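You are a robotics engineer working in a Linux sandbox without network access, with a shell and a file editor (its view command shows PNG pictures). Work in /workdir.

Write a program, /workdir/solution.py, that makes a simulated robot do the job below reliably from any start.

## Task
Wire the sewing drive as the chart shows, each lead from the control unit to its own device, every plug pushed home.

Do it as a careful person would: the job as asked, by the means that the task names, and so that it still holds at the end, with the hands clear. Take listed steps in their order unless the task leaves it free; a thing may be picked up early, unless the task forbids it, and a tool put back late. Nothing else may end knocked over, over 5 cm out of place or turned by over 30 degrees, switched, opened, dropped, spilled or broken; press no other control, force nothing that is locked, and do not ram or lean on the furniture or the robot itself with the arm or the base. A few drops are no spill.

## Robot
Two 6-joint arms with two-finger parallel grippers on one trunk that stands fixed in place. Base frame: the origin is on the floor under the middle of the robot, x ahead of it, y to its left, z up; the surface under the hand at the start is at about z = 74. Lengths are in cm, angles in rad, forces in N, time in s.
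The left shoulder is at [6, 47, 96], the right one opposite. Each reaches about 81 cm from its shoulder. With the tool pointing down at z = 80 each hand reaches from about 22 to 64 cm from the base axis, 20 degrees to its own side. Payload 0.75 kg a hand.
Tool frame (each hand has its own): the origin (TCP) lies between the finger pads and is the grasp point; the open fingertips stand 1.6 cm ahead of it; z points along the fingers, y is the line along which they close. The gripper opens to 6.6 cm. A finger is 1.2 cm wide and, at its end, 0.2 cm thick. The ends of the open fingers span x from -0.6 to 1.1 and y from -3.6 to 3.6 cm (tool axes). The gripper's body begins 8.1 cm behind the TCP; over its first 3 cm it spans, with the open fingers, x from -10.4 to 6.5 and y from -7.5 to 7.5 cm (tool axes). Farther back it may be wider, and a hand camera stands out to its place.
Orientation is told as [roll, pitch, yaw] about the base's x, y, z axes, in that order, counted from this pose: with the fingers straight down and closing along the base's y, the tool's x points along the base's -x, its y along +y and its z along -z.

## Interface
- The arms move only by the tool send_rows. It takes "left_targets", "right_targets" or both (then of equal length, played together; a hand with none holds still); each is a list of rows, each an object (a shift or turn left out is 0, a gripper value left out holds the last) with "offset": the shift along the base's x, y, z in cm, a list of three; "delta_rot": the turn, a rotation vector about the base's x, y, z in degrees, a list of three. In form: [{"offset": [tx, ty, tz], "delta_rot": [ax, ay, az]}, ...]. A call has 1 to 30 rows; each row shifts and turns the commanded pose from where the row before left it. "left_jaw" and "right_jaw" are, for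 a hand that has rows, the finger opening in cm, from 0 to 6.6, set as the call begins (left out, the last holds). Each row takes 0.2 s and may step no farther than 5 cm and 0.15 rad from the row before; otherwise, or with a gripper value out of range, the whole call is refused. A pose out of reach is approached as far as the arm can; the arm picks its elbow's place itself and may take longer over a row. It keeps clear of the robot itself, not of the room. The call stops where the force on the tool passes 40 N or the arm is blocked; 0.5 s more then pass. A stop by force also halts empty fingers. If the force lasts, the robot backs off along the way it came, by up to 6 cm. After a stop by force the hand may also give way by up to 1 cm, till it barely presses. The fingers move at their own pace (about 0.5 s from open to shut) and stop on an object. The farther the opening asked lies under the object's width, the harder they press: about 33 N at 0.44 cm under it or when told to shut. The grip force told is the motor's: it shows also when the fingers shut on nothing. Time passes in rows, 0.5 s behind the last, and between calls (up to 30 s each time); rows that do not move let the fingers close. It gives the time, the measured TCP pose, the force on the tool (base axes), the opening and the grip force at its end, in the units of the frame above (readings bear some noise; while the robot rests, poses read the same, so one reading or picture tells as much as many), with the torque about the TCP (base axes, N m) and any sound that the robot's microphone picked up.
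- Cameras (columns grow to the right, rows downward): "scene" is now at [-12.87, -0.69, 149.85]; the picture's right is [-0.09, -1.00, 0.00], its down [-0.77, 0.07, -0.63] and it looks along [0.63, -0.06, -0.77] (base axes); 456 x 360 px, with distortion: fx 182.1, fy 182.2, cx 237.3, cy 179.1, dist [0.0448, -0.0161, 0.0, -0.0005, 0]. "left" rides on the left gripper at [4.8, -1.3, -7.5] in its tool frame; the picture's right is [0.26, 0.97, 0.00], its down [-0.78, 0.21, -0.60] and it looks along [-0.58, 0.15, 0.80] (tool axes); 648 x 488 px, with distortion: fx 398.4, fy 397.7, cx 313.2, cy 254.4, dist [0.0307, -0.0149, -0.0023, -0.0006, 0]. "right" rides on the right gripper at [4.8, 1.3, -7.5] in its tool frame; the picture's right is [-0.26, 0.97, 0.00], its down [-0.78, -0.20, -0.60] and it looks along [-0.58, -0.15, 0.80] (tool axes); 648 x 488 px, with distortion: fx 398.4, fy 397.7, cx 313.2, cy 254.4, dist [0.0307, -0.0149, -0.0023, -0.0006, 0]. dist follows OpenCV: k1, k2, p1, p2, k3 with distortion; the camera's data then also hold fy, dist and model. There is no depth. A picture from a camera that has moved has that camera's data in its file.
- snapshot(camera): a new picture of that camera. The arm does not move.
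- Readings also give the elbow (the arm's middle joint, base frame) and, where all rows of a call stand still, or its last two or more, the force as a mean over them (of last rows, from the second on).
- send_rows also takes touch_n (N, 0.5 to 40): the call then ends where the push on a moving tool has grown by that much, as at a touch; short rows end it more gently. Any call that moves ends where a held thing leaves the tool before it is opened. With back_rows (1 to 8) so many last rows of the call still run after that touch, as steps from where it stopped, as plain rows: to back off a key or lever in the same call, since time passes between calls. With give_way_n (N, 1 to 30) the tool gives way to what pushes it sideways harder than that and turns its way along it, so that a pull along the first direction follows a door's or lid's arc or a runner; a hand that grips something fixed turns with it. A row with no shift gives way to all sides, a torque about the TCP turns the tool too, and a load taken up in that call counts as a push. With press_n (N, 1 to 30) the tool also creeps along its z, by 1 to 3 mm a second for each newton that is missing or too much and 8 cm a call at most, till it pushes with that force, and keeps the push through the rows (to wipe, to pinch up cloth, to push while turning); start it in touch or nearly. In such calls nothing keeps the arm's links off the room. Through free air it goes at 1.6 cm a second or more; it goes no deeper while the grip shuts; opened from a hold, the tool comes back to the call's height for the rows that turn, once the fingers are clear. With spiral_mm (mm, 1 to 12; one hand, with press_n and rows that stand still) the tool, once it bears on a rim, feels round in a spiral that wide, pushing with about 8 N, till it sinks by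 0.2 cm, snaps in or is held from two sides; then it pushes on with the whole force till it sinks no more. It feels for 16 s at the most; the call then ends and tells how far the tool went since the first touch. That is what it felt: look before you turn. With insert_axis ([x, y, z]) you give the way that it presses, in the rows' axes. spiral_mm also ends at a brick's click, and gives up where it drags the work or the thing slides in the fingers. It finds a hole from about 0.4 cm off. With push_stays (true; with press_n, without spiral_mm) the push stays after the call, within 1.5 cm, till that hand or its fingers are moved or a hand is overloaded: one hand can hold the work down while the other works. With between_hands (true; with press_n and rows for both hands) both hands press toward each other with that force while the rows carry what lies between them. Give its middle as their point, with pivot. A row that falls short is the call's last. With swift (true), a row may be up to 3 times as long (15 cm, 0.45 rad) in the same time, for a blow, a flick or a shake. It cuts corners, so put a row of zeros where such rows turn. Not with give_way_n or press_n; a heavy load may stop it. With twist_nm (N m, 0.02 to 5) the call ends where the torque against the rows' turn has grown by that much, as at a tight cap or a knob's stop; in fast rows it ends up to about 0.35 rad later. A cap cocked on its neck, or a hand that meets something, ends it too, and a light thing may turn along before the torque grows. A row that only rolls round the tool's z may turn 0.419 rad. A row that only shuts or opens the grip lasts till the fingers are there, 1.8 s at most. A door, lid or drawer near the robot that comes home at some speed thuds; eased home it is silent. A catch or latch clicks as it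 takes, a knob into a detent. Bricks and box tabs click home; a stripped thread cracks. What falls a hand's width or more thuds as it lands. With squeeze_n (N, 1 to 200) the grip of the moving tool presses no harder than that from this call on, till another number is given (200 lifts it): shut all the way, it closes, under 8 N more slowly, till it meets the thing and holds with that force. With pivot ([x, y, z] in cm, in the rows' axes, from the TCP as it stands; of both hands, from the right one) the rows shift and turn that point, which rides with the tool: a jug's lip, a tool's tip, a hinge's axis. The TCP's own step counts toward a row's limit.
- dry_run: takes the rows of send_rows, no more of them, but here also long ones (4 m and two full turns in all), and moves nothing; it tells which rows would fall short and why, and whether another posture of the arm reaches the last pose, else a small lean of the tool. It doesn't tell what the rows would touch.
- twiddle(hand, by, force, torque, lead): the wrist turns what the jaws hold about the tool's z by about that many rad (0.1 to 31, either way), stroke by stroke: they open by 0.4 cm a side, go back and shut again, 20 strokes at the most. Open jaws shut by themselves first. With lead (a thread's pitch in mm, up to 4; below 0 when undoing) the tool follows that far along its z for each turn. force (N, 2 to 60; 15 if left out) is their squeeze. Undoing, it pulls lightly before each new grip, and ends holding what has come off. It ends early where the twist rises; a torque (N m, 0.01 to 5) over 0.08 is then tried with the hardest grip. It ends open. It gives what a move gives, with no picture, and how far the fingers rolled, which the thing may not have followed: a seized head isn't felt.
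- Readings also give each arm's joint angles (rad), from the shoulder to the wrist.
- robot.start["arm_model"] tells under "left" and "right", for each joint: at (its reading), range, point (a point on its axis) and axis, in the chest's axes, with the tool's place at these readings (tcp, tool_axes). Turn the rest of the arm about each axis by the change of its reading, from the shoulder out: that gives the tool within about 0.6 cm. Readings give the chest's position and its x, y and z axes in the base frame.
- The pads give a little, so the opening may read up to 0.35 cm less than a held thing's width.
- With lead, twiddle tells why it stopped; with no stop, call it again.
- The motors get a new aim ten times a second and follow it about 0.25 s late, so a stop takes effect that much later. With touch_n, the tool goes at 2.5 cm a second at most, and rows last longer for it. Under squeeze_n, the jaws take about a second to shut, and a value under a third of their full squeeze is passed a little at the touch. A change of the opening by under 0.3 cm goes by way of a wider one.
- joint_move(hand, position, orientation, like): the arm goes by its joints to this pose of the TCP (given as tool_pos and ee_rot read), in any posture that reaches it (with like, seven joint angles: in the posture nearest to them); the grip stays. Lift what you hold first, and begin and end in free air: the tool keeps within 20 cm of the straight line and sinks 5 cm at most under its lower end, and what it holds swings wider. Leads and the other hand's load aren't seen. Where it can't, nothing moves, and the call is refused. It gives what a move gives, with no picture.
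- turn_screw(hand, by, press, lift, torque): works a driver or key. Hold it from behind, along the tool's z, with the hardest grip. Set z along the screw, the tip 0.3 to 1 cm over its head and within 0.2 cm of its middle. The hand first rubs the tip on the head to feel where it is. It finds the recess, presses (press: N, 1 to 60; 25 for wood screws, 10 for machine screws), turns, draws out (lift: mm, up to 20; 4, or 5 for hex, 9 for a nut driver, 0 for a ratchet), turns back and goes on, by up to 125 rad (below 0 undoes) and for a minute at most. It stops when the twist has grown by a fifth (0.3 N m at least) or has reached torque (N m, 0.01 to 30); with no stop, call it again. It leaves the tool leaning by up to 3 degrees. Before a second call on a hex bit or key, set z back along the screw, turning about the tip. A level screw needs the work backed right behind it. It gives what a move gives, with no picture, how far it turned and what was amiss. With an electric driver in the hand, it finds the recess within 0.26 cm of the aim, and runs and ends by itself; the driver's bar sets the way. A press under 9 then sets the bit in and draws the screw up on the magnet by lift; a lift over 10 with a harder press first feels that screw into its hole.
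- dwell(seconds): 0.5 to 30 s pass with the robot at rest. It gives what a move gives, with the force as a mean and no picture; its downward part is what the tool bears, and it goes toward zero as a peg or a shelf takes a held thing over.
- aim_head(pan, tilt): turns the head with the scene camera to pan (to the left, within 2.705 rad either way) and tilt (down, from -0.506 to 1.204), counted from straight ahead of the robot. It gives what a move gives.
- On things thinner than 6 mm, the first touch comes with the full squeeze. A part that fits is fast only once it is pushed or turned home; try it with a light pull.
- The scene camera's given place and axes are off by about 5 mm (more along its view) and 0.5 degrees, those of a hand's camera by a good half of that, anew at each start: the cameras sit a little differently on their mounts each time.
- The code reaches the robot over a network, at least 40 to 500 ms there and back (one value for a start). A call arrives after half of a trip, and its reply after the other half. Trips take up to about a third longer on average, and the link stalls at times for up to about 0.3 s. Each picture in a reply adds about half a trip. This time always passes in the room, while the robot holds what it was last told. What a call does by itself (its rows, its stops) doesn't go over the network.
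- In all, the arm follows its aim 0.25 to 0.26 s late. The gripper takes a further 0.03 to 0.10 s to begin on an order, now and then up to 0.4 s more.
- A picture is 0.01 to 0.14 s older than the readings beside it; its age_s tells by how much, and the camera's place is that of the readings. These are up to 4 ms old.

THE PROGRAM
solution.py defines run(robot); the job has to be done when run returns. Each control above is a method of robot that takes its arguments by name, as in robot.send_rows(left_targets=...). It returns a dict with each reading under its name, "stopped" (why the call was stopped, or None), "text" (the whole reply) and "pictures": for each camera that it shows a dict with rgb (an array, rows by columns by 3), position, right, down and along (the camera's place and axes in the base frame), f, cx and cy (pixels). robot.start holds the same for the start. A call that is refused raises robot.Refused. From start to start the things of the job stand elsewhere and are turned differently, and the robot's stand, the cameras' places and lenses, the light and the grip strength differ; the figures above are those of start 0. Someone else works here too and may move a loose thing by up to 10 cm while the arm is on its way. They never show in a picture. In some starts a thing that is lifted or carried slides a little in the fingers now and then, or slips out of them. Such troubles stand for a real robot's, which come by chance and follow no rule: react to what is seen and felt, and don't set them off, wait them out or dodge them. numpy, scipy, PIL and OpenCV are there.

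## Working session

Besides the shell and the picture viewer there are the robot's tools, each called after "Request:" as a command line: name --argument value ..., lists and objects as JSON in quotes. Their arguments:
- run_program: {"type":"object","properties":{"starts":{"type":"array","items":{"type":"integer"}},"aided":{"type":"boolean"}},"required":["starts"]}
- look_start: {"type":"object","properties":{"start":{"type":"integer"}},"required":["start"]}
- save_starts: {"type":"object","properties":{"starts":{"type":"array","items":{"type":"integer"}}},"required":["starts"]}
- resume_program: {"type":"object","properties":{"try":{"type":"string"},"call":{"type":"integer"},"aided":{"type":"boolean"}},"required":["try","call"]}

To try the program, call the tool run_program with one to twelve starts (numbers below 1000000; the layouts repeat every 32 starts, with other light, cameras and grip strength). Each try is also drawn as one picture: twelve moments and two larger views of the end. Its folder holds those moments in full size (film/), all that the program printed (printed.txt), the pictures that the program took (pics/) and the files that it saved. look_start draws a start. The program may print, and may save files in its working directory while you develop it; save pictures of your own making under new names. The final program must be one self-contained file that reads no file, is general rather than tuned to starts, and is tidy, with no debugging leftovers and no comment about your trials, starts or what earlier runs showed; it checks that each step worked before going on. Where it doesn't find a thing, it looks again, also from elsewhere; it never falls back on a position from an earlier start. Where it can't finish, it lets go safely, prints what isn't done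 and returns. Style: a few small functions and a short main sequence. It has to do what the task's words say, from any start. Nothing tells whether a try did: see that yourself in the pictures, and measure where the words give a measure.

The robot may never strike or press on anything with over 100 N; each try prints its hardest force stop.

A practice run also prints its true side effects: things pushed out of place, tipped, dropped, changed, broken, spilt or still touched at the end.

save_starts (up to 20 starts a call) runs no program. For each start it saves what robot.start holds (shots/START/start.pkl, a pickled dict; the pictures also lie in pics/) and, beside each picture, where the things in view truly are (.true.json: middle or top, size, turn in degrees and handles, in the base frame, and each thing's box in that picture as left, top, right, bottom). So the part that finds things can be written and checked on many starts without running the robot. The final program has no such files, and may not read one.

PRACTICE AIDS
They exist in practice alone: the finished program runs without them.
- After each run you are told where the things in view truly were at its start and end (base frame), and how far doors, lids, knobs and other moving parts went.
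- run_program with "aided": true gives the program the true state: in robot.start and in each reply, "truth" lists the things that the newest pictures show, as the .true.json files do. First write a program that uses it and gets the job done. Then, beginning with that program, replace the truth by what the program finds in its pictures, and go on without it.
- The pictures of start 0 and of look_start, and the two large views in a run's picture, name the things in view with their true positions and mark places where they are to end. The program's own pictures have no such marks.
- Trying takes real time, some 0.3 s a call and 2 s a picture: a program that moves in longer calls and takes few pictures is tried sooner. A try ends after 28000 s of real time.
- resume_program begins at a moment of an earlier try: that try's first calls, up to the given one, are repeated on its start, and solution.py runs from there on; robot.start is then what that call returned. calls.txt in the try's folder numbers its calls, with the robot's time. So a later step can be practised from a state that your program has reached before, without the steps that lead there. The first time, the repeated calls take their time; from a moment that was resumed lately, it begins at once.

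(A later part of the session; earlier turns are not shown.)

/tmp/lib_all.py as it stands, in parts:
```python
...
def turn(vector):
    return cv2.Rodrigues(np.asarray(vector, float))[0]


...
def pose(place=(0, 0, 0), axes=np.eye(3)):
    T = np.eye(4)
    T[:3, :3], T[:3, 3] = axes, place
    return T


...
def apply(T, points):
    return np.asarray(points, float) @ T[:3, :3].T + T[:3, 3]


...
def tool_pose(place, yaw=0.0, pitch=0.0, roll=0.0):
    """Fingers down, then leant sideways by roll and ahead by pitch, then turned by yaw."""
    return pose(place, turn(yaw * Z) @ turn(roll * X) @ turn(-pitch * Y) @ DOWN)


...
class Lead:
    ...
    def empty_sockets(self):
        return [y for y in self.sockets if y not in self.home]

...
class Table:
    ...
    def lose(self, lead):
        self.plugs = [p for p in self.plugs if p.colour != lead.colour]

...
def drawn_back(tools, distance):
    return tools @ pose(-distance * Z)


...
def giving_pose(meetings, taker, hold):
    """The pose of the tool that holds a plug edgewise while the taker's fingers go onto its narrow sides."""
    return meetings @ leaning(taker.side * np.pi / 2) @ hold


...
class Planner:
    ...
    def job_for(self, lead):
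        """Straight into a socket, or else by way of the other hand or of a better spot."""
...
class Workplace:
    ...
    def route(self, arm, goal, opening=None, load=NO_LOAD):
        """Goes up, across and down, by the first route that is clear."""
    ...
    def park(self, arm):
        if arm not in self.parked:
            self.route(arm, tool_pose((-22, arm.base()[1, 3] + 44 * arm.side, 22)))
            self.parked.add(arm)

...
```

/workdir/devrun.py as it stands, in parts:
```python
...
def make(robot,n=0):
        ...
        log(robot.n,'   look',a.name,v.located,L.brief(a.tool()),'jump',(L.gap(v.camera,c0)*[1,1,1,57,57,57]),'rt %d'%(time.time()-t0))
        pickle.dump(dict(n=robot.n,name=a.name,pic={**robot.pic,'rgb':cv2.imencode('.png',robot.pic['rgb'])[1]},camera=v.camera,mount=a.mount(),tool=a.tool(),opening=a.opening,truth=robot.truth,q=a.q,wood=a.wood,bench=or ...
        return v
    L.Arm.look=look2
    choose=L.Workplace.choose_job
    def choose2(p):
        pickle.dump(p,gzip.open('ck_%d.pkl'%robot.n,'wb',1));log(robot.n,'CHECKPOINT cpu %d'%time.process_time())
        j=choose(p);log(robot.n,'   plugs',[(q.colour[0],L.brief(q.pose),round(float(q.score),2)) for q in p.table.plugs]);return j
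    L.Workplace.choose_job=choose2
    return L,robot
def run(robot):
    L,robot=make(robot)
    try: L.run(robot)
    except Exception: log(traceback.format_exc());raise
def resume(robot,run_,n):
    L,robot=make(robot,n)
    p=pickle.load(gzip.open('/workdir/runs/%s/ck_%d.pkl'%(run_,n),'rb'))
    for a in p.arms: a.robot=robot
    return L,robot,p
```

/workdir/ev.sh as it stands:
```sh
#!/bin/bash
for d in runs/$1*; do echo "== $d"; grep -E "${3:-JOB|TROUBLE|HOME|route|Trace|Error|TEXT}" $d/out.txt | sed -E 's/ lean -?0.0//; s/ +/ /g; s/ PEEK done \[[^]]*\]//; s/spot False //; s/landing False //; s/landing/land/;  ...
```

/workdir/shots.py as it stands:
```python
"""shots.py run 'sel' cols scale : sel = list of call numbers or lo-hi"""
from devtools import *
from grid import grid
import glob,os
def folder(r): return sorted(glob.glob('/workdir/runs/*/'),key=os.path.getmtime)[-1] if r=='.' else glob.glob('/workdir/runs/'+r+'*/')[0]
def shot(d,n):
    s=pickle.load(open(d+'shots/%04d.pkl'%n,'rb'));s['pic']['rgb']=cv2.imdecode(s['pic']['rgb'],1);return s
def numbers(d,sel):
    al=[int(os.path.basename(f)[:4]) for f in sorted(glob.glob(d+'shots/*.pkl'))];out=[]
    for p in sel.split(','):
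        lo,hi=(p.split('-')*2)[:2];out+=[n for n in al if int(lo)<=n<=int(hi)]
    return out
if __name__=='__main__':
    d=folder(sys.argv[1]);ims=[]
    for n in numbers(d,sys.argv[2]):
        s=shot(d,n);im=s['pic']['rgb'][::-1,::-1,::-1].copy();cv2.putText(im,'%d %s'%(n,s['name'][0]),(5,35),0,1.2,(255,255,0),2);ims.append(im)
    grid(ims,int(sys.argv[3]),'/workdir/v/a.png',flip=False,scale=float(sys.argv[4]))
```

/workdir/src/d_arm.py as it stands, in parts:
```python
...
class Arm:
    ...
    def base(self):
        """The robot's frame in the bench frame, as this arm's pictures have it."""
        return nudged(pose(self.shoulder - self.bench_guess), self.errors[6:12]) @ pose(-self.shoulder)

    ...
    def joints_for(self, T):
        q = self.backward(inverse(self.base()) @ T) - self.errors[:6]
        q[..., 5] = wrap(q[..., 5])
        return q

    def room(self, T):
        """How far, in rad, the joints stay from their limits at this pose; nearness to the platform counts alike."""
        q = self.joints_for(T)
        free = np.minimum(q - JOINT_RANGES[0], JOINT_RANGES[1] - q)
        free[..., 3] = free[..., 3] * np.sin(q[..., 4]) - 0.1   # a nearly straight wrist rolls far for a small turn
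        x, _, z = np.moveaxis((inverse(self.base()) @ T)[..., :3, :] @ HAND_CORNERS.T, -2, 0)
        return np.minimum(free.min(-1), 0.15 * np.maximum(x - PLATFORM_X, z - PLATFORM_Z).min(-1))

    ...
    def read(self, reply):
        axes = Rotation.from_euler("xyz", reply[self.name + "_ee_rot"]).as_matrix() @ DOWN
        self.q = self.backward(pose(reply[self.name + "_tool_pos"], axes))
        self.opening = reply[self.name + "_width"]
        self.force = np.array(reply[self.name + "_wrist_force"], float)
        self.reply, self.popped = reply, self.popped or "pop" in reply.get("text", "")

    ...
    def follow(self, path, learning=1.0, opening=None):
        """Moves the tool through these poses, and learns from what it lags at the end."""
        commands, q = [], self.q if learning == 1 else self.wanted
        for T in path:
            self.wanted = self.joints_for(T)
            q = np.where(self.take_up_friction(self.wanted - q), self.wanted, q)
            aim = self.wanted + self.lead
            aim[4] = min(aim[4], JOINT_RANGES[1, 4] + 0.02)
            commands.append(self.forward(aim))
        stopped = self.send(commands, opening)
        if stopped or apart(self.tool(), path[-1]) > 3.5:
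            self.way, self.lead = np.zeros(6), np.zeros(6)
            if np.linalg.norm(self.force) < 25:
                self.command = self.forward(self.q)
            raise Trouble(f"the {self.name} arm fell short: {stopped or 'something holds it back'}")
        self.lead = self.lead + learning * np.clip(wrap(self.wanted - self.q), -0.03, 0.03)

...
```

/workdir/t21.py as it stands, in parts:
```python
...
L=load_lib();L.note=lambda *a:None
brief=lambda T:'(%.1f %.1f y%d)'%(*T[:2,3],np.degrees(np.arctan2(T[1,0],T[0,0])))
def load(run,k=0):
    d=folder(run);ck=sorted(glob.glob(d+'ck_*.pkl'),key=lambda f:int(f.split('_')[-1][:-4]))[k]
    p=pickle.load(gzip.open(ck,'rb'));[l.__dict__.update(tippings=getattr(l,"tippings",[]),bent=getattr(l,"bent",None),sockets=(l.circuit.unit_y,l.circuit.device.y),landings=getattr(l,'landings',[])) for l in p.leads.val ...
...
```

```bash
cd /workdir && sed -i 's/JOINT_RANGES\[1, 4\] + 0.02)/JOINT_RANGES[1, 4] + 0.005)/' src/d_arm.py && sed -i 's/g\.pitch/g.slant/g' t21.py t42.py && cat t42.py && ls runs | tail -20 && timeout 500 python t21.py 027_start34 2>&1 | tail -20
```

```text
from t21 import *
p=load(sys.argv[1]);P=p.planner;lead=p.leads[sys.argv[2]];P.known={}
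print(p.arms[0].base()[:3,3],[(q.colour[0],brief(q.pose)) for q in p.table.plugs])
for a in p.arms:
    for y in lead.sockets:
        c,l=P.landing_on_the_way(a,lead,y);print(a.name,y,'socket',[round(float(P.socket_cost(a,lead,y,-.55,pt)),1) for pt in L.PITCHES[2:]],'land %.1f'%c,l is not None and brief(l))
for plug in p.table.loose(lead):
    gs=P.grasps(plug,0);j=P.staging_job(gs,L.NO_JOB);print(brief(plug.pose),'staging',j.cost,j.spot is not None and (j.grasp.cost,brief(j.spot),brief(j.landing),P.landing_behind(j.grasp,j.spot)[0],P.onward_cost(lead,j.spot[None],lead.sockets,True),P.crowd_cost(j.spot[None],lead.shape,lead,.4)))
024_start8
025_start3
025_start5
025_start7
026_start0
026_start10
026_start13
026_start14
026_start15
026_start2
026_start6
026_start8
027_start34
027_start35
027_start37
027_start39
027_start40
027_start43
027_start46
027_start47
027_start34 base [-51.16  -3.25 -74.01]
  2s r red 9.6 g0.1 a-0.1 p20 (-10.6 -9.1 y109) spot (-12.0 2.8 y29) land (-14.5 -24.0 y-95)
  5s l red 1.6 g0.3 a-0.1 p35 (-12.0 2.8 y29) to 4.2 land (-10.0 38.0 y63)
  0s l red 0.3 g0.3 a-0.1 p10 (-10.0 38.0 y63) to 22.5
  5s l green 13.1 g0.1 a-0.1 p20 (-18.7 38.3 y70) spot (-12.0 -1.2 y29) land (-10.0 32.0 y86)
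  1s r green 3.2 g0.1 a-0.1 p28 (-12.0 -1.2 y29) to -4.2 land (-17.0 -32.0 y-77)
  0s r green 0.3 g0.1 a-0.1 p20 (-17.0 -32.0 y-77) to -30.5
  1s l blue 19.7 g1.7 a-0.1 p40 (-9.1 13.8 y-69) to 0.0 land (-12.0 30.0 y95)
  0s l blue 13.1 g0.1 a-0.1 p-20 (-12.0 30.0 y95) spot (-12.0 0.8 y59)
  0s r blue 0.3 g0.1 a-0.1 p20 (-12.0 0.8 y59) to -20.0
  2s r yellow 12.0 g1.6 a-0.1 p35 (-6.0 -37.9 y-90) spot (-13.5 10.8 y59) land (-10.0 -12.0 y-81)
  1s l yellow 0.9 g0.1 a-0.1 p20 (-13.5 10.8 y59) to 8.4 land (-12.0 42.0 y95)
  0s l yellow 0.6 g0.1 a-0.1 p20 (-12.0 42.0 y95) to 37.0
  1s r white 10.2 g8.8 a-0.9 p35 (-21.4 7.1 y100) to -8.4 land (-17.0 -40.0 y-75)
  0s r white 0.7 g0.1 a-0.1 p28 (-17.0 -40.0 y-75) to -39.5
none []
```

```bash
cd /workdir && cat src/e_table.py
```

```text
# ---------------------------------------------------------------- what lies on the table

SEEN_CLOSELY = 1.0   # the score of a plug that was seen from right under the fingers


class Lead:
    """A lead, the sockets that it belongs in (by their y), and those in which its plugs are home."""

    def __init__(self, colour, circuit):
        self.colour, self.circuit, self.shape = colour, circuit, SHAPES[circuit.kind]
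        self.sockets, self.home = (circuit.unit_y, circuit.device.y), set()
        self.setbacks = 0   # how often it was handled since one of its plugs last went home
        self.landings = []   # where its other plug was laid down after hoisting it

    def empty_sockets(self):
        return [y for y in self.sockets if y not in self.home]

    def place_name(self, y):
        return f"{self.circuit.name} socket of the " + ("control unit" if y == self.circuit.unit_y else "device")


def home_pose(y, roll=0.0):
    return pose((-BODY_END, y, SOCKET_Z), turn(roll * X))


def heading(plugs):
    return np.arctan2(plugs[..., 1, 0], plugs[..., 0, 0])


def upright(plug):
    """The frame at a plug with its x along the plug and its z straight up."""
    return pose(plug[:3, 3], turn(heading(plug) * Z))


def roll_of(plug, shape):
    """How far a plug is rolled from lying flat, up to a quarter turn either way."""
    return 0.0 if shape.round else wrap(2 * np.arctan2(plug[2, 1], plug[2, 2])) / 2


def tilt_of(plug):
    """How far a plug that its cable props up points downward."""
    return -np.arcsin(plug[2, 0]) if abs(plug[2, 0]) > 0.1 else 0.0


def axis_height(shape, roll):
    return shape.half_width * abs(np.sin(roll)) + shape.half_height * abs(np.cos(roll))


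def plug_in_socket(view, lead, y):
    """The plug that sticks in a socket, straight or else pulled askew; None if this picture shows none."""
    home, shape = home_pose(y), lead.shape
    if view.project(apply(home, shape.body))[1].mean() < 0.8:
        return None
    seen = fit_plug(view, lead.colour, shape, home, (1.0, 0.08, 0.08, 0.3 if shape.round else 0.05, 0.05, 0.05),
                    [(-out, 0, 0, 0, 0, 0) for out in np.arange(0, shape.tip, 0.6)])
    note('home fit', lead.colour, y, seen.score, gap(seen.pose, home) * [1, 1, 1, 57, 57, 57], truth_gap(seen))
    if seen.score > 0.3 and np.linalg.norm(gap(seen.pose, home)[1:3]) < 0.5:
        return seen
    askew = [home @ pose(BODY_END * X, turn(np.array(tilt))) @ pose(-(BODY_END + 0.3) * X)
             for tilt in ((0, 0, 0.25), (0, 0, -0.25), (0, -0.25, 0), (0, 0.25, 0))]
    seen = max((fit_plug(view, lead.colour, shape, T, (0.4, 0.2, 0.2, 0.1, 0.12, 0.12)) for T in askew), key=lambda p: p.score)
    note('askew fit', lead.colour, y, seen.score, gap(seen.pose, home) * [1, 1, 1, 57, 57, 57], truth_gap(seen))
    return seen if seen.score > 0.6 and seen.pose[2, 3] > SOCKET_Z - 0.7 else None


def whole(shape):
    """Corners of a plug's parts: its body, its boot and its tip."""
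    return [shape.body, BOOT, rod((BODY_END, 0.35), (BODY_END + shape.tip, 0.35))]


def cells_of(points):
    return np.round((points[..., :2] - TABLE_CORNER) / CELL).astype(np.int32)[..., ::-1]


def covered(image, frames, along, across, step=CELL):
    """The marked area of a map in two strips, on either side of the x axis of a frame or of a stack of them."""
    xs, ys = np.arange(*along, step), np.arange(*across, step)
    xs, ys = [grid.ravel() for grid in np.meshgrid(xs, np.r_[ys, -ys])]
    points = np.swapaxes(frames[..., [0, 1, 3]] @ np.array([xs, ys, np.ones_like(xs)]), -1, -2)
    values = View.sample(image, cells_of(points).reshape(-1, len(xs), 2))
    return values.sum(1).reshape(frames.shape[:-2]) * step ** 2


class Table:
    """The loose plugs and the cables on the table, as the newest pictures have them."""

    def __init__(self, leads):
        self.leads = leads
        self.cables = {colour: np.zeros(TABLE_GRID.shape[:2], bool) for colour in COLOURS}
        self.plugs = []
        self.disturb()

    def disturb(self):
        """From now on, nothing counts as freshly seen."""
        self.fresh, self.seen = [], np.zeros(TABLE_GRID.shape[:2], np.float32)

    def is_fresh(self, plug):
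        return any(plug is p for p in self.fresh)

    def forget(self, plug):
        self.plugs = [p for p in self.plugs if p is not plug]

    def lose(self, lead):
        self.plugs = [p for p in self.plugs if p.colour != lead.colour]

    def trust(self, colour, lying):
        """Notes a plug's pose from a close look; later looks from above do not overrule it while the plug stays there."""
        self.plugs.append(Plug(colour, lying, SEEN_CLOSELY))
        self.fresh.append(self.plugs[-1])

    def loose(self, lead):
        return [p for p in self.plugs if p.colour == lead.colour]

    def shows_cable(self, lead, place):
        return (np.linalg.norm(TABLE_GRID[self.cables[lead.colour]][:, :2] - place, axis=1) < 10).sum() > 20

    def update(self, view):
        eye, camera = view.camera[:3, 3], inverse(view.camera)
        for lead in self.leads.values():
            for y in lead.home:
                view.hide(apply(camera @ home_pose(y), np.r_[lead.shape.body, BOOT]), 3)
        rays = eye - TABLE_GRID
        pixels, known = view.project(TABLE_GRID)
        known &= (TABLE_GRID[..., 0] < -0.4) & (np.hypot(rays[..., 0], rays[..., 1]) < 1.5 * rays[..., 2])
        shares = {colour: view.sample(view.shares[colour], pixels) for colour in COLOURS}
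        shares["white"] *= (TABLE_GRID[..., 0] > TABLE_EDGE_X + 0.8) & (np.abs(TABLE_GRID[..., 1]) < 60)
        anything = np.max(list(shares.values()), axis=0)
        for colour, lead in self.leads.items():
            share = shares[colour]
            if lead.empty_sockets():
                found = detect_plugs(share, known & (anything < share + 0.5), colour, lead.shape, eye)
                found = [right_way_round(view, plug) for plug in found]
                self.merge(lead, found, known)
                for plug, part in product(found, (1.08 * lead.shape.body, BOOT)):
                    cv2.fillConvexPoly(share, cells_of(shadow(apply(plug.pose, part), eye)), 0)
            self.cables[colour][known] = share[known] > 0.6
        for plug in self.plugs:   # a metal tip looks like white cable
            tip = rod((BODY_END, 0.6), (BODY_END + self.leads[plug.colour].shape.tip + 0.3, 0.6))
            cv2.fillConvexPoly(self.cables["white"].view(np.uint8), cells_of(shadow(apply(plug.pose, tip), eye)), 0)
        self.seen[known] = 1

    def merge(self, lead, found, known):
        """Takes a picture's plugs of one lead in place of those that it should have shown."""
        def in_sight(plug):
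            columns, rows = cells_of(apply(plug.pose, 1.3 * lead.shape.body)).T
            return known[np.clip(rows, 0, len(known) - 1), np.clip(columns, 0, known.shape[1] - 1)].all()

        confirmed = [p for p in self.loose(lead) if any(apart(p.pose, f.pose) < 1.5 for f in found)
                     and (self.is_fresh(p) or p.score == SEEN_CLOSELY)]
        old = confirmed + [p for p in self.loose(lead) if not in_sight(p)]
        self.fresh += found + confirmed
        kept = []
        for plug in sorted(found + old, key=lambda p: -p.score - 0.25 * self.is_fresh(p)):
            if all(apart(plug.pose, p.pose) > 1.5 for p in kept):
                kept.append(plug)
        self.lose(lead)
        self.plugs += kept[:len(lead.empty_sockets())]

    def crowd(self, but):
        """Maps of the cables and of the loose plugs, without this one plug or this whole lead.

        A finished lead counts more, since its loop stands above the table and can be pulled out.
        """
        cables = np.max([self.cables[c] * np.float32(1 if lead.empty_sockets() else 1.5)
                         for c, lead in self.leads.items() if lead is not but], axis=0)
        plugs = np.zeros_like(cables)
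        for plug in self.plugs:
            lead = self.leads[plug.colour]
            for part in whole(lead.shape) if plug is not but and lead is not but else ():
                cv2.fillConvexPoly(plugs, cv2.convexHull(cells_of(apply(plug.pose, part))), 1)
        return cables, plugs
```

```bash
cd /workdir && cat > t51.py <<'EOF'
from t21 import *
from scipy.spatial import cKDTree
run=sys.argv[1]
def cloud(T,op):
    f=L.FINGER_POINTS+op/2*L.Y
    return L.apply(T,np.r_[L.HAND,f,f*[1,-1,1]])
def g(T1,o1,T2,o2): return cKDTree(cloud(T1,o1)).query(cloud(T2,o2))[0].min()
for colour,home,(x,y,yaw) in [('red',4.2,(-12,35,70)),('red',4.2,(-14,20,20)),('red',22.5,(-12,-5,-70)),('red',22.5,(-12,35,80)),('blue',0.0,(-12,-30,-70)),('blue',0.0,(-12,25,90)),('blue',-20.0,(-14,5,80)),('blue',-20.0,(-14,-35,-80)),('blue',None,(-14,5,30)),('red',None,(-14,-10,-30))]:
    p=load(run);P=p.planner;lead=p.leads[colour];p.table.lose(lead)
    for c in p.table.cables: p.table.cables[c][:]=False
    p.table.plugs=[]
    if home is not None: lead.home.add(home)
    P.in_hand=lead
    p.table.plugs.append(L.Plug(colour,L.pose((x,y,1.0),L.turn(np.radians(yaw)*L.Z)@L.turn(np.pi/2*L.X)),0.9))
    t=time.time();P.known={};j=P.job_for(lead)
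    if j is L.NO_JOB: print(colour,home,x,y,yaw,'none');continue
    G=j.grasp
    print(colour,home,(x,y,yaw),'%.0fs'%(time.time()-t),G.arm.name[0],'%.1f g%.1f'%(j.cost,G.cost),'a%.1f p%d b%d'%(G.along,np.degrees(G.slant),G.backward),*(['spot',brief(j.spot)] if j.spot is not None else ['to',j.socket]),*(['land',brief(j.landing)] if j.landing is not None else []))
    if j.relay:
        tk,m=j.relay;A=L.giving_pose(m,tk.arm,G.hold);B=m@tk.hold
        print('     meeting',brief(m),'roll %d'%np.degrees(np.arctan2(m[2,1],m[2,2])),'taker slant %d'%np.degrees(tk.slant),'rooms %.2f %.2f'%(G.arm.room(A),tk.arm.room(B)),'giver z',A[:3,2].round(2),'taker z',B[:3,2].round(2),'gap %.1f'%g(A,1.4,B,3.1))
        # taker's route
        paths=[]
        tk.arm.follow=lambda path,**k: paths.append(path)
        tk.arm.q=tk.arm.joints_for(L.tool_pose((-22, tk.arm.base()[1, 3] + 44 * tk.arm.side, 22)))
        p.route(tk.arm,L.drawn_back(B,9),tk.opening)
        G.arm.follow=lambda path,**k: paths.append(path)
        G.arm.q=G.arm.joints_for(L.drawn_back(A,9));p.parked.discard(G.arm);p.park(G.arm)
        print('     route gap %.1f'%min(g(A,1.4,T,3.1) for T in paths[0]),'park gap %.1f'%min(g(T,2.4,B,2.0) for T in paths[1]), 'q',G.arm.joints_for(A).round(2),tk.arm.joints_for(B).round(2))
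EOF
timeout 550 python t51.py 027_start34
```

```text
red 4.2 (-12, 35, 70) 1s l 11.0 g0.1 a-0.1 p20 b0 spot (-18.0 0.8 y-150)
red 4.2 (-14, 20, 20) 0s l 10.6 g0.1 a-0.1 p20 b0 spot (-16.5 2.8 y-150)
red 22.5 (-12, -5, -70) 0s l 8.3 g0.1 a-0.1 p20 b0 spot (-13.5 -1.2 y-90)
red 22.5 (-12, 35, 80) 0s l 9.1 g0.1 a-0.1 p-20 b1 spot (-18.0 4.8 y-120)
blue 0.0 (-12, -30, -70) 0s r 11.4 g0.1 a-0.1 p20 b0 spot (-18.0 -7.2 y150)
blue 0.0 (-12, 25, 90) 1s l 9.7 g1.9 a0.9 p-40 b1 to -20.0
     meeting (-15.0 -3.2 y45) roll 60 taker slant 20 rooms 0.53 0.52 giver z [-0.17 -0.73 -0.66] taker z [-0.35  0.81 -0.47] gap 1.1
     route gap 7.8 park gap 9.8 q [-0.76  0.71  1.32 -0.97  0.82  2.51] [ 0.62  0.62  1.3   1.38  1.12 -0.76]
blue -20.0 (-14, 5, 80) 0s r 13.6 g0.1 a-0.1 p28 b0 spot (-15.0 -9.2 y-30)
blue -20.0 (-14, -35, -80) 1s r 10.9 g1.8 a0.9 p-35 b1 to 0.0
     meeting (-15.0 -3.3 y-45) roll -60 taker slant 40 rooms 0.55 0.61 giver z [-0.11  0.7  -0.71] taker z [-0.03 -0.92 -0.38] gap 1.2
     route gap 8.6 park gap 9.9 q [ 0.71  0.77  1.37  1.09  0.79 -2.49] [-0.75  0.73  1.62 -1.75  0.81  1.2 ]
blue None (-14, 5, 30) 1s l 10.9 g1.6 a0.9 p-28 b1 to -20.0
     meeting (-15.0 -8.2 y45) roll 60 taker slant 35 rooms 0.45 0.68 giver z [-0.01 -0.64 -0.77] taker z [-0.11  0.91 -0.41] gap 1.0
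     route gap 8.3 park gap 10.1 q [-0.91  0.67  1.17 -0.63  0.65  2.1 ] [ 0.55  0.78  1.7   1.72  0.99 -1.17]
red None (-14, -10, -30) 1s l 8.8 g0.3 a-0.1 p35 b0 spot (-15.0 -3.2 y-90) land (-14.5 30.0 y89)
```

```bash
cd /workdir && python - <<'EOF'
s=open('devrun.py').read()
s=s.replace("""    L.Workplace.choose_job=choose2
""","""    L.Workplace.choose_job=choose2
    flags=open('/workdir/flags.txt').read().split() if os.path.exists('/workdir/flags.txt') else []
    if 'side' in flags:
        wh=L.way_to_hoist
        L.way_to_hoist=lambda arm,shape,hold,edge,start,landing: wh(arm,shape,hold,(not edge) if not shape.round else edge,start,landing)
    if 'flat' in flags:
        def choose3(p):
            if not any(p.leads[c].empty_sockets() for c in ('red','blue')) or robot.n>520: return L.NO_JOB
            for c in ('yellow','green','white'): p.leads[c].setbacks=60
            return choose2(p)
        L.Workplace.choose_job=choose3
""")
open('devrun.py','w').write(s)
EOF
echo "side flat" > flags.txt; cat solution.py
```

```text
import os
os.environ['OPENBLAS_NUM_THREADS']='1'
import sys; sys.path.insert(0,'/workdir')
from devrun import run
```

Request:
run_program --starts '[33,36,41,44]' --aided true

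```text
start 33: the program ran to its end; ended at 533 s after 274 calls; force stops 0; side effects: none; picture: runs/028_start33/film.png
truly, at the start (base frame, cm): yellow lead middle [38.9, -20.2, 74.4]; yellow plug middle [41.8, -33.2, 74.7], turned -157.0 degrees; yellow plug middle [45.5, -33.0, 74.7], turned -156.0 degrees; red lead middle [32.6, -17.7, 74.3]; red plug middle [30.8, -5.4, 74.7], turned -17.0 degrees; red plug middle [36.5, -4.7, 74.7], turned 4.0 degrees; blue lead middle [37.3, 30.2, 74.4]; blue plug middle [34.6, 17.3, 74.7], turned 171.0 degrees; blue plug middle [37.5, 17.2, 74.7], turned 174.0 degrees; green lead middle [34.8, 33.6, 74.3]; green plug middle [37.2, 47.5, 74.7], turned -17.0 degrees; green plug middle [40.7, 46.0, 74.8], turned -16.0 degrees; white lead middle [28.8, -5.9, 74.3]; white plug middle [32.0, 4.8, 74.7], turned 2.0 degrees; white plug middle [35.8, 5.0, 74.7], turned 2.0 degrees; wiring chart middle [64.9, -1.5, 87.3], turned -90.0 degrees
truly, at the end (base frame, cm): yellow lead middle [39.8, -20.0, 74.3]; yellow plug middle [42.6, -33.3, 74.7], turned -162.0 degrees; yellow plug middle [45.1, -33.1, 74.7], turned -162.0 degrees; red lead middle [40.6, 21.1, 75.6]; red plug middle [45.9, 25.5, 77.2], turned 90.0 degrees; red plug middle [45.9, 7.3, 77.2], turned 85.0 degrees; blue lead middle [34.3, -7.6, 75.8]; blue plug middle [46.1, -17.0, 77.2], turned -90.0 degrees; blue plug middle [46.1, 3.0, 77.2], turned 91.0 degrees; green lead middle [35.1, 30.6, 75.4]; green plug middle [33.7, 43.8, 74.7], turned -167.0 degrees; green plug middle [37.1, 44.4, 74.8], turned 170.0 degrees; white lead middle [28.8, -5.9, 74.3]; white plug middle [32.0, 4.8, 74.7], turned 2.0 degrees; white plug middle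 [35.8, 5.1, 74.7], turned 1.0 degrees
the yellow lead is not in the pedal socket of the control unit
the yellow lead is not in the pedal socket of the device
the green lead is not in the needle socket of the control unit
the green lead is not in the needle socket of the device
the white lead is not in the lamp socket of the control unit
the white lead is not in the lamp socket of the device

start 36: the program ran to its end; ended at 664 s after 305 calls; force stops 0; side effects: none; picture: runs/028_start36/film.png
truly, at the start (base frame, cm): yellow lead middle [41.6, -21.4, 74.3]; yellow plug middle [45.1, -35.4, 74.7], turned -158.0 degrees; yellow plug middle [48.7, -32.9, 74.7], turned -163.0 degrees; red lead middle [41.3, -14.3, 74.5]; red plug middle [41.8, -1.6, 74.7], turned -7.0 degrees; red plug middle [45.5, -1.9, 74.7], turned -11.0 degrees; blue lead middle [37.2, 40.4, 74.3]; blue plug middle [39.4, 27.5, 74.7], turned -162.0 degrees; blue plug middle [43.0, 28.6, 74.7], turned -162.0 degrees; green lead middle [47.4, 43.5, 74.3]; green plug middle [42.6, 56.6, 74.7], turned 13.0 degrees; green plug middle [46.3, 57.4, 74.7], turned 13.0 degrees; white lead middle [27.9, -3.6, 74.2]; white plug middle [32.9, 8.3, 74.7], turned -31.0 degrees; white plug middle [36.1, 6.4, 74.7], turned -31.0 degrees; wiring chart middle [69.9, 3.5, 87.3], turned -90.0 degrees
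truly, at the end (base frame, cm): yellow lead middle [44.2, -15.4, 74.5]; yellow plug middle [47.5, -28.7, 74.7], turned 7.0 degrees; yellow plug middle [50.0, -27.8, 74.9], turned 27.0 degrees; red lead middle [40.7, 24.8, 77.6]; red plug middle [50.9, 30.4, 77.2], turned -89.0 degrees; red plug middle [50.8, 12.4, 77.2], turned 84.0 degrees; blue lead middle [40.1, -0.7, 76.5]; blue plug middle [51.1, -12.0, 77.2], turned 91.0 degrees; blue plug middle [51.1, 8.0, 77.2], turned -90.0 degrees; green lead middle [47.4, 43.5, 74.3]; green plug middle [42.6, 56.6, 74.7], turned 13.0 degrees; green plug middle [46.3, 57.4, 74.7], turned 13.0 degrees; white lead middle [27.9, -3.6, 74.2]; white plug middle [32.9, 8.3, 74.7], turned -31.0 degrees; white plug middle [36.1, 6.4, 74.7], turned -32.0 degrees
the yellow lead is not in the pedal socket of the control unit
the yellow lead is not in the pedal socket of the device
the green lead is not in the needle socket of the control unit
the green lead is not in the needle socket of the device
the white lead is not in the lamp socket of the control unit
the white lead is not in the lamp socket of the device

start 41: the program ran to its end; ended at 610 s after 292 calls; force stops 0; side effects: none; picture: runs/028_start41/film.png
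truly, at the start (base frame, cm): yellow lead middle [38.0, -27.1, 74.7]; yellow plug middle [41.7, -39.1, 74.7], turned -154.0 degrees; yellow plug middle [45.1, -37.4, 74.7], turned -154.0 degrees; red lead middle [31.0, -32.0, 74.3]; red plug middle [34.4, -19.5, 74.7], turned -23.0 degrees; red plug middle [37.8, -21.0, 74.7], turned -23.0 degrees; blue lead middle [38.1, 21.3, 74.3]; blue plug middle [39.1, 8.2, 74.7], turned -167.0 degrees; blue plug middle [42.8, 9.1, 74.7], turned -167.0 degrees; green lead middle [35.7, 4.3, 74.3]; green plug middle [26.0, 14.3, 74.7], turned 36.0 degrees; green plug middle [29.1, 16.6, 74.7], turned 36.0 degrees; white lead middle [32.1, -17.5, 74.3]; white plug middle [38.6, -7.5, 74.7], turned -22.0 degrees; white plug middle [42.1, -8.9, 74.7], turned -22.0 degrees; wiring chart middle [64.9, -16.5, 87.3], turned -90.0 degrees
truly, at the end (base frame, cm): yellow lead middle [39.2, -27.5, 74.4]; yellow plug middle [43.2, -40.6, 74.7], turned -159.0 degrees; yellow plug middle [45.0, -37.2, 74.7], turned -157.0 degrees; red lead middle [36.1, 2.1, 75.6]; red plug middle [45.8, -7.7, 77.2], turned -93.0 degrees; red plug middle [45.8, 10.5, 77.3], turned -90.0 degrees; blue lead middle [37.5, -20.6, 75.5]; blue plug middle [46.1, -11.9, 77.2], turned -91.0 degrees; blue plug middle [46.1, -32.0, 77.2], turned -89.0 degrees; green lead middle [35.7, 4.3, 74.3]; green plug middle [26.0, 14.3, 74.7], turned 36.0 degrees; green plug middle [29.1, 16.6, 74.7], turned 36.0 degrees; white lead middle [32.6, -17.9, 74.3]; white plug middle [38.6, -7.5, 74.7], turned -22.0 degrees; white plug middle [42.2, -8.6, 74.7], turned -27.0 degrees
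the red plug sits too awkwardly in the fingers
the yellow lead is not in the pedal socket of the control unit
the yellow lead is not in the pedal socket of the device
the green lead is not in the needle socket of the control unit
the green lead is not in the needle socket of the device
the white lead is not in the lamp socket of the control unit
the white lead is not in the lamp socket of the device

start 44: the program ran to its end; ended at 570 s after 300 calls; force stops 0; side effects: none; picture: runs/028_start44/film.png
truly, at the start (base frame, cm): yellow lead middle [35.7, -23.7, 74.3]; yellow plug middle [39.1, -37.2, 74.7], turned -158.0 degrees; yellow plug middle [42.6, -35.8, 74.7], turned -158.0 degrees; red lead middle [31.0, -34.1, 74.3]; red plug middle [24.6, -22.9, 74.7], turned 22.0 degrees; red plug middle [28.1, -21.5, 74.7], turned 21.0 degrees; blue lead middle [36.6, 29.8, 74.3]; blue plug middle [40.7, 17.4, 74.7], turned -153.0 degrees; blue plug middle [44.1, 19.1, 74.7], turned -153.0 degrees; green lead middle [34.4, 16.0, 74.3]; green plug middle [32.5, 29.9, 74.7], turned 0.0 degrees; green plug middle [36.3, 29.9, 74.7], turned 0.0 degrees; white lead middle [25.6, -15.8, 74.3]; white plug middle [31.7, -5.0, 74.7], turned -26.0 degrees; white plug middle [35.1, -6.7, 74.7], turned -26.0 degrees; wiring chart middle [64.9, -6.5, 87.3], turned -90.0 degrees
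truly, at the end (base frame, cm): yellow lead middle [35.5, -23.3, 74.3]; yellow plug middle [39.1, -37.2, 74.7], turned -158.0 degrees; yellow plug middle [42.3, -34.9, 74.7], turned -159.0 degrees; red lead middle [35.8, 11.6, 76.2]; red plug middle [45.8, 20.5, 77.2], turned 90.0 degrees; red plug middle [45.9, 2.3, 77.2], turned 88.0 degrees; blue lead middle [37.8, -10.8, 76.2]; blue plug middle [46.1, -2.0, 77.2], turned -90.0 degrees; blue plug middle [46.1, -22.0, 77.2], turned 90.0 degrees; green lead middle [34.9, 17.0, 74.3]; green plug middle [30.5, 29.9, 74.7], turned 8.0 degrees; green plug middle [33.2, 31.1, 74.7], turned 13.0 degrees; white lead middle [25.7, -15.9, 74.3]; white plug middle [31.3, -4.6, 74.7], turned -24.0 degrees; white plug middle [35.1, -6.9, 74.8], turned -24.0 degrees
the yellow lead is not in the pedal socket of the control unit
the yellow lead is not in the pedal socket of the device
the green lead is not in the needle socket of the control unit
the green lead is not in the needle socket of the device
the white lead is not in the lamp socket of the control unit
the white lead is not in the lamp socket of the device
```

```bash
cd /workdir; ./ev.sh 028 190 "JOB|TROUBLE|HOME|route|Trace|Error|relay|PEEK both"
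```

```text
== runs/028_start33
39 JOB right red cost 10.7 grasp 0.1 -0.10 pitch 28 from (-10.9 -7.6 y 90) spot (-9.0 7.2 y 59) land (-17.0 -24.0 y -75) to None
68 JOB left red cost 3.2 grasp 0.2 -0.10 pitch 20 from (-8.5 7.8 y 59) land (-19.0 32.0 y 81) to 4.20
108 HOME red 4.20 r(-22.7 36.1 1.0 y177 t90) r(-1.6 4.2 3.2 y-180 t90)
112 TROUBLE reversed blue (-9.9 14.4 y 80) 0.00 1.00
112 JOB left red cost 15.9 grasp 2.6 -0.10 pitch -35 back edge from (-22.6 36.2 1.0 yaw 70) roll -90 spot (-16.5 7.2 y -120) to None
128 JOB left red cost 0.9 grasp 0.9 -0.55 pitch 0 from (-17.8 6.8 y -109) to 22.50
160 HOME red 22.50 r(-1.6 22.5 3.2 y-180 t89) r(-1.6 4.3 3.2 y176 t91)
165 JOB left blue cost 17.5 grasp 5.1 -2.35 pitch 20 from (-10.0 14.4 y -100) spot (-13.5 -10.8 y -30) land (-14.5 16.0 y 92) to None
190 JOB right blue cost 6.1 grasp 2.7 -0.10 pitch 40 crossed from (-13.8 -12.1 y -29) land (-17.0 -32.0 y -75) to 0.00
235 HOME blue 0.00 b(-18.6 -34.9 0.7 y-74 t90) b(-1.4 -0.1 3.2 y-179 t90)
237 JOB right blue cost 0.5 grasp 0.5 -0.10 pitch 10 from (-18.6 -34.8 y -69) to -20.00
272 HOME blue -20.00 b(-1.4 -20.0 3.2 y0 t89) b(-1.4 0.0 3.2 y-179 t90)
== runs/028_start36
37 TROUBLE reversed white (-16.5 -1.6 y -120) 0.00 1.00
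56 JOB right red cost 9.3 grasp 0.1 -0.10 pitch 20 from (-10.6 -9.7 y 80) spot (-12.0 -1.8 y 29) land (-19.0 -34.0 y -73) to None
83 JOB left red cost 1.0 grasp 0.3 -0.10 pitch 10 from (-12.1 -2.1 y 29) land (-12.0 2.0 y -98) to 22.50
122 HOME red 22.50 r(-1.7 22.5 3.2 y0 t90) r(-13.9 5.3 0.7 y82 t90)
124 JOB left red cost 0.1 grasp 0.1 -0.10 pitch 20 from (-13.9 5.4 y -100) to 4.20
160 HOME red 4.20 r(-1.7 22.5 3.2 y0 t90) r(-1.7 4.2 3.2 y-180 t90)
162 JOB left blue cost 18.1 grasp 0.5 -0.10 pitch 35 from (-9.6 20.9 y -69) land (-19.0 28.0 y 81) to 0.00
204 HOME blue 0.00 b(-20.8 28.6 0.7 y-98 t90) b(-1.4 0.0 3.2 y-1 t91)
217 JOB left blue cost 11.4 grasp 2.1 -0.10 pitch 29 back from (-20.8 28.4 y 80) spot (-16.5 -17.9 y -90) to None
235 JOB right blue cost 0.1 grasp 0.1 -0.10 pitch 20 from (-16.5 -17.8 y -90) to -20.00
268 HOME blue -20.00 b(-1.4 -20.0 3.2 y-179 t91) b(-1.4 0.0 3.2 y0 t91)
271 JOB left red cost 0.3 grasp 0.3 -0.10 pitch 10 from (-11.7 31.4 y 50) to 22.50
303 HOME red 22.50 r(-1.6 22.4 3.2 y1 t90) r(-1.7 4.4 3.2 y174 t89)
== runs/028_start41
1 route 24 0.01
35 JOB left blue cost 8.4 grasp 0.1 -0.10 pitch 20 from (-8.5 20.4 y -80) spot (-16.5 11.9 y -30) land (-17.0 40.0 y 91) to None
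60 JOB right blue cost 1.1 grasp 0.9 -0.55 pitch 0 from (-16.0 11.9 y -29) land (-17.0 6.0 y 107) to -20.00
62 TROUBLE replan roll 0 tilt 29
69 JOB right blue cost 1.5 grasp 0.3 -0.10 pitch 39 from (-16.0 11.9 1.3 yaw -30) roll 0 land (-12.0 -32.0 y -95) to 0.00
109 HOME blue 0.00 b(-1.4 0.1 3.2 y-1 t90) b(-14.1 -30.4 0.7 y-95 t90)
111 JOB right blue cost 1.5 grasp 1.5 -0.55 pitch 0 from (-14.1 -30.1 y -100) to -20.00
143 HOME blue -20.00 b(-1.4 0.1 3.2 y-1 t90) b(-1.4 -20.0 3.2 y1 t89)
145 JOB right red cost 23.9 grasp 7.8 -0.10 pitch 40 crossed from (-13.2 -7.5 y 70) land (-17.0 -28.0 y -75) to 4.20
189 HOME red 4.20 r(-1.7 4.2 3.2 y0 t90) r(-18.2 -24.7 0.7 y-79 t90)
193 TROUBLE reversed white (-9.0 4.5 y -109) 0.00 1.00
193 JOB right red cost 11.4 grasp 0.1 -0.10 pitch -20 back from (-18.3 -24.7 y -80) spot (-18.0 13.9 y 180) to None
210 JOB left red cost 0.9 grasp 0.9 -0.10 pitch 20 from (-18.3 13.2 y -170) to 22.50
213 TROUBLE replan roll 0 tilt 18
216 JOB left red cost 2.3 grasp 2.0 -0.10 pitch 38 from (-18.2 13.0 0.9 yaw -176) roll 0 to 22.50
227 TROUBLE the red plug sits too awkwardly in the fingers
236 JOB right red cost 10.7 grasp 2.6 0.90 pitch -28 back edge relay (-15.0 22.0 11.0 yaw -45) slant 40 from (-15.6 9.0 1.0 yaw 180) roll -90 to 22.50
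249 relay fit False 0.77 [ 0.15 -0.02 0.25 0.23 0.4 -1.15] vs truth [0.2 0. 0.01] pitch y -1.6
251 relay fit False 0.72 [-0.03 0.01 0.01 0.14 0.13 0.14] vs truth [ 0.09 -0.05 0.01] pitch 0.9 yaw -1.6
259 PEEK both [-6. -9. 4.] r(-1.7 4.3 3.2 y-2 t90) r(-14.9 22.3 11.1 y-43 t89)
290 HOME red 22.50 r(-1.7 4.3 3.2 y-3 t90) r(-1.7 22.5 3.3 y0 t89)
== runs/028_start44
37 JOB left blue cost 15.4 grasp 0.6 -0.10 pitch 10 from (-6.9 19.7 y -60) spot (-18.0 2.0 y 0) land (-17.0 22.0 y 87) to None
62 JOB right blue cost 5.6 grasp 1.0 -0.10 pitch 10 from (-17.5 2.1 y -10) land (-12.0 -48.0 y -96) to -20.00
65 TROUBLE replan roll 0 tilt 31
69 JOB right blue cost 5.8 grasp 0.3 -0.10 pitch 41 from (-17.5 2.1 1.4 yaw -7) roll 0 land (-12.0 -20.0 y -69) to 0.00
111 HOME blue 0.00 b(-1.4 0.0 3.2 y0 t89) b(-10.3 -23.4 0.7 y110 t90)
113 JOB right blue cost 6.6 grasp 6.4 -0.10 pitch 10 crossed from (-10.3 -23.2 y -69) to -20.00
146 HOME blue -20.00 b(-1.4 0.0 3.2 y0 t89) b(-1.4 -20.0 3.2 y-180 t90)
154 JOB right red cost 11.7 grasp 0.1 -0.10 pitch 28 from (-19.3 -19.6 y 109) spot (-15.0 3.9 y 0) land (-17.0 -30.0 y -93) to None
179 JOB left red cost 12.0 grasp 1.6 0.90 pitch -20 back edge relay (-15.0 -8.1 11.0 yaw 45) slant 40 from (-14.4 4.7 1.0 yaw 20) roll -90 to 4.20
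192 relay fit False 0.83 [ 0.23 0. 0.07 0.79 0.9 -0.36] vs truth [ 0.03 0.12 -0.09] pitch 0.5 yaw -0.5
194 relay fit False 0.88 [ 0.03 0.05 -0.02 0.15 -0.27 -0.02] vs truth [-0. 0.08 -0.05] pitch 0.4 yaw -0.3
202 PEEK both [ 10. -17. -5.] r(-21.3 -31.4 1.0 y-24 t90) r(-14.9 -8.0 11.0 y-132 t92)
236 HOME red 4.20 r(-19.1 -28.6 0.7 y91 t90) r(-1.7 4.2 3.2 y-180 t91)
244 JOB right red cost 11.5 grasp 0.5 -0.10 pitch -28 back from (-19.0 -28.6 y -90) spot (-15.0 5.9 y 180) to None
263 JOB left red cost 0.3 grasp 0.3 -0.10 pitch 10 from (-16.5 5.4 y -160) to 22.50
298 HOME red 22.50 r(-1.7 22.5 3.2 y-180 t91) r(-1.6 4.3 3.2 y178 t91)
```

```bash
cd /workdir && rm flags.txt && rm -rf src_v8 && cp -r src src_v8 && df -h /workdir | tail -1
```

```text
/dev/vda        252G  7.6G   74G  10% /
```

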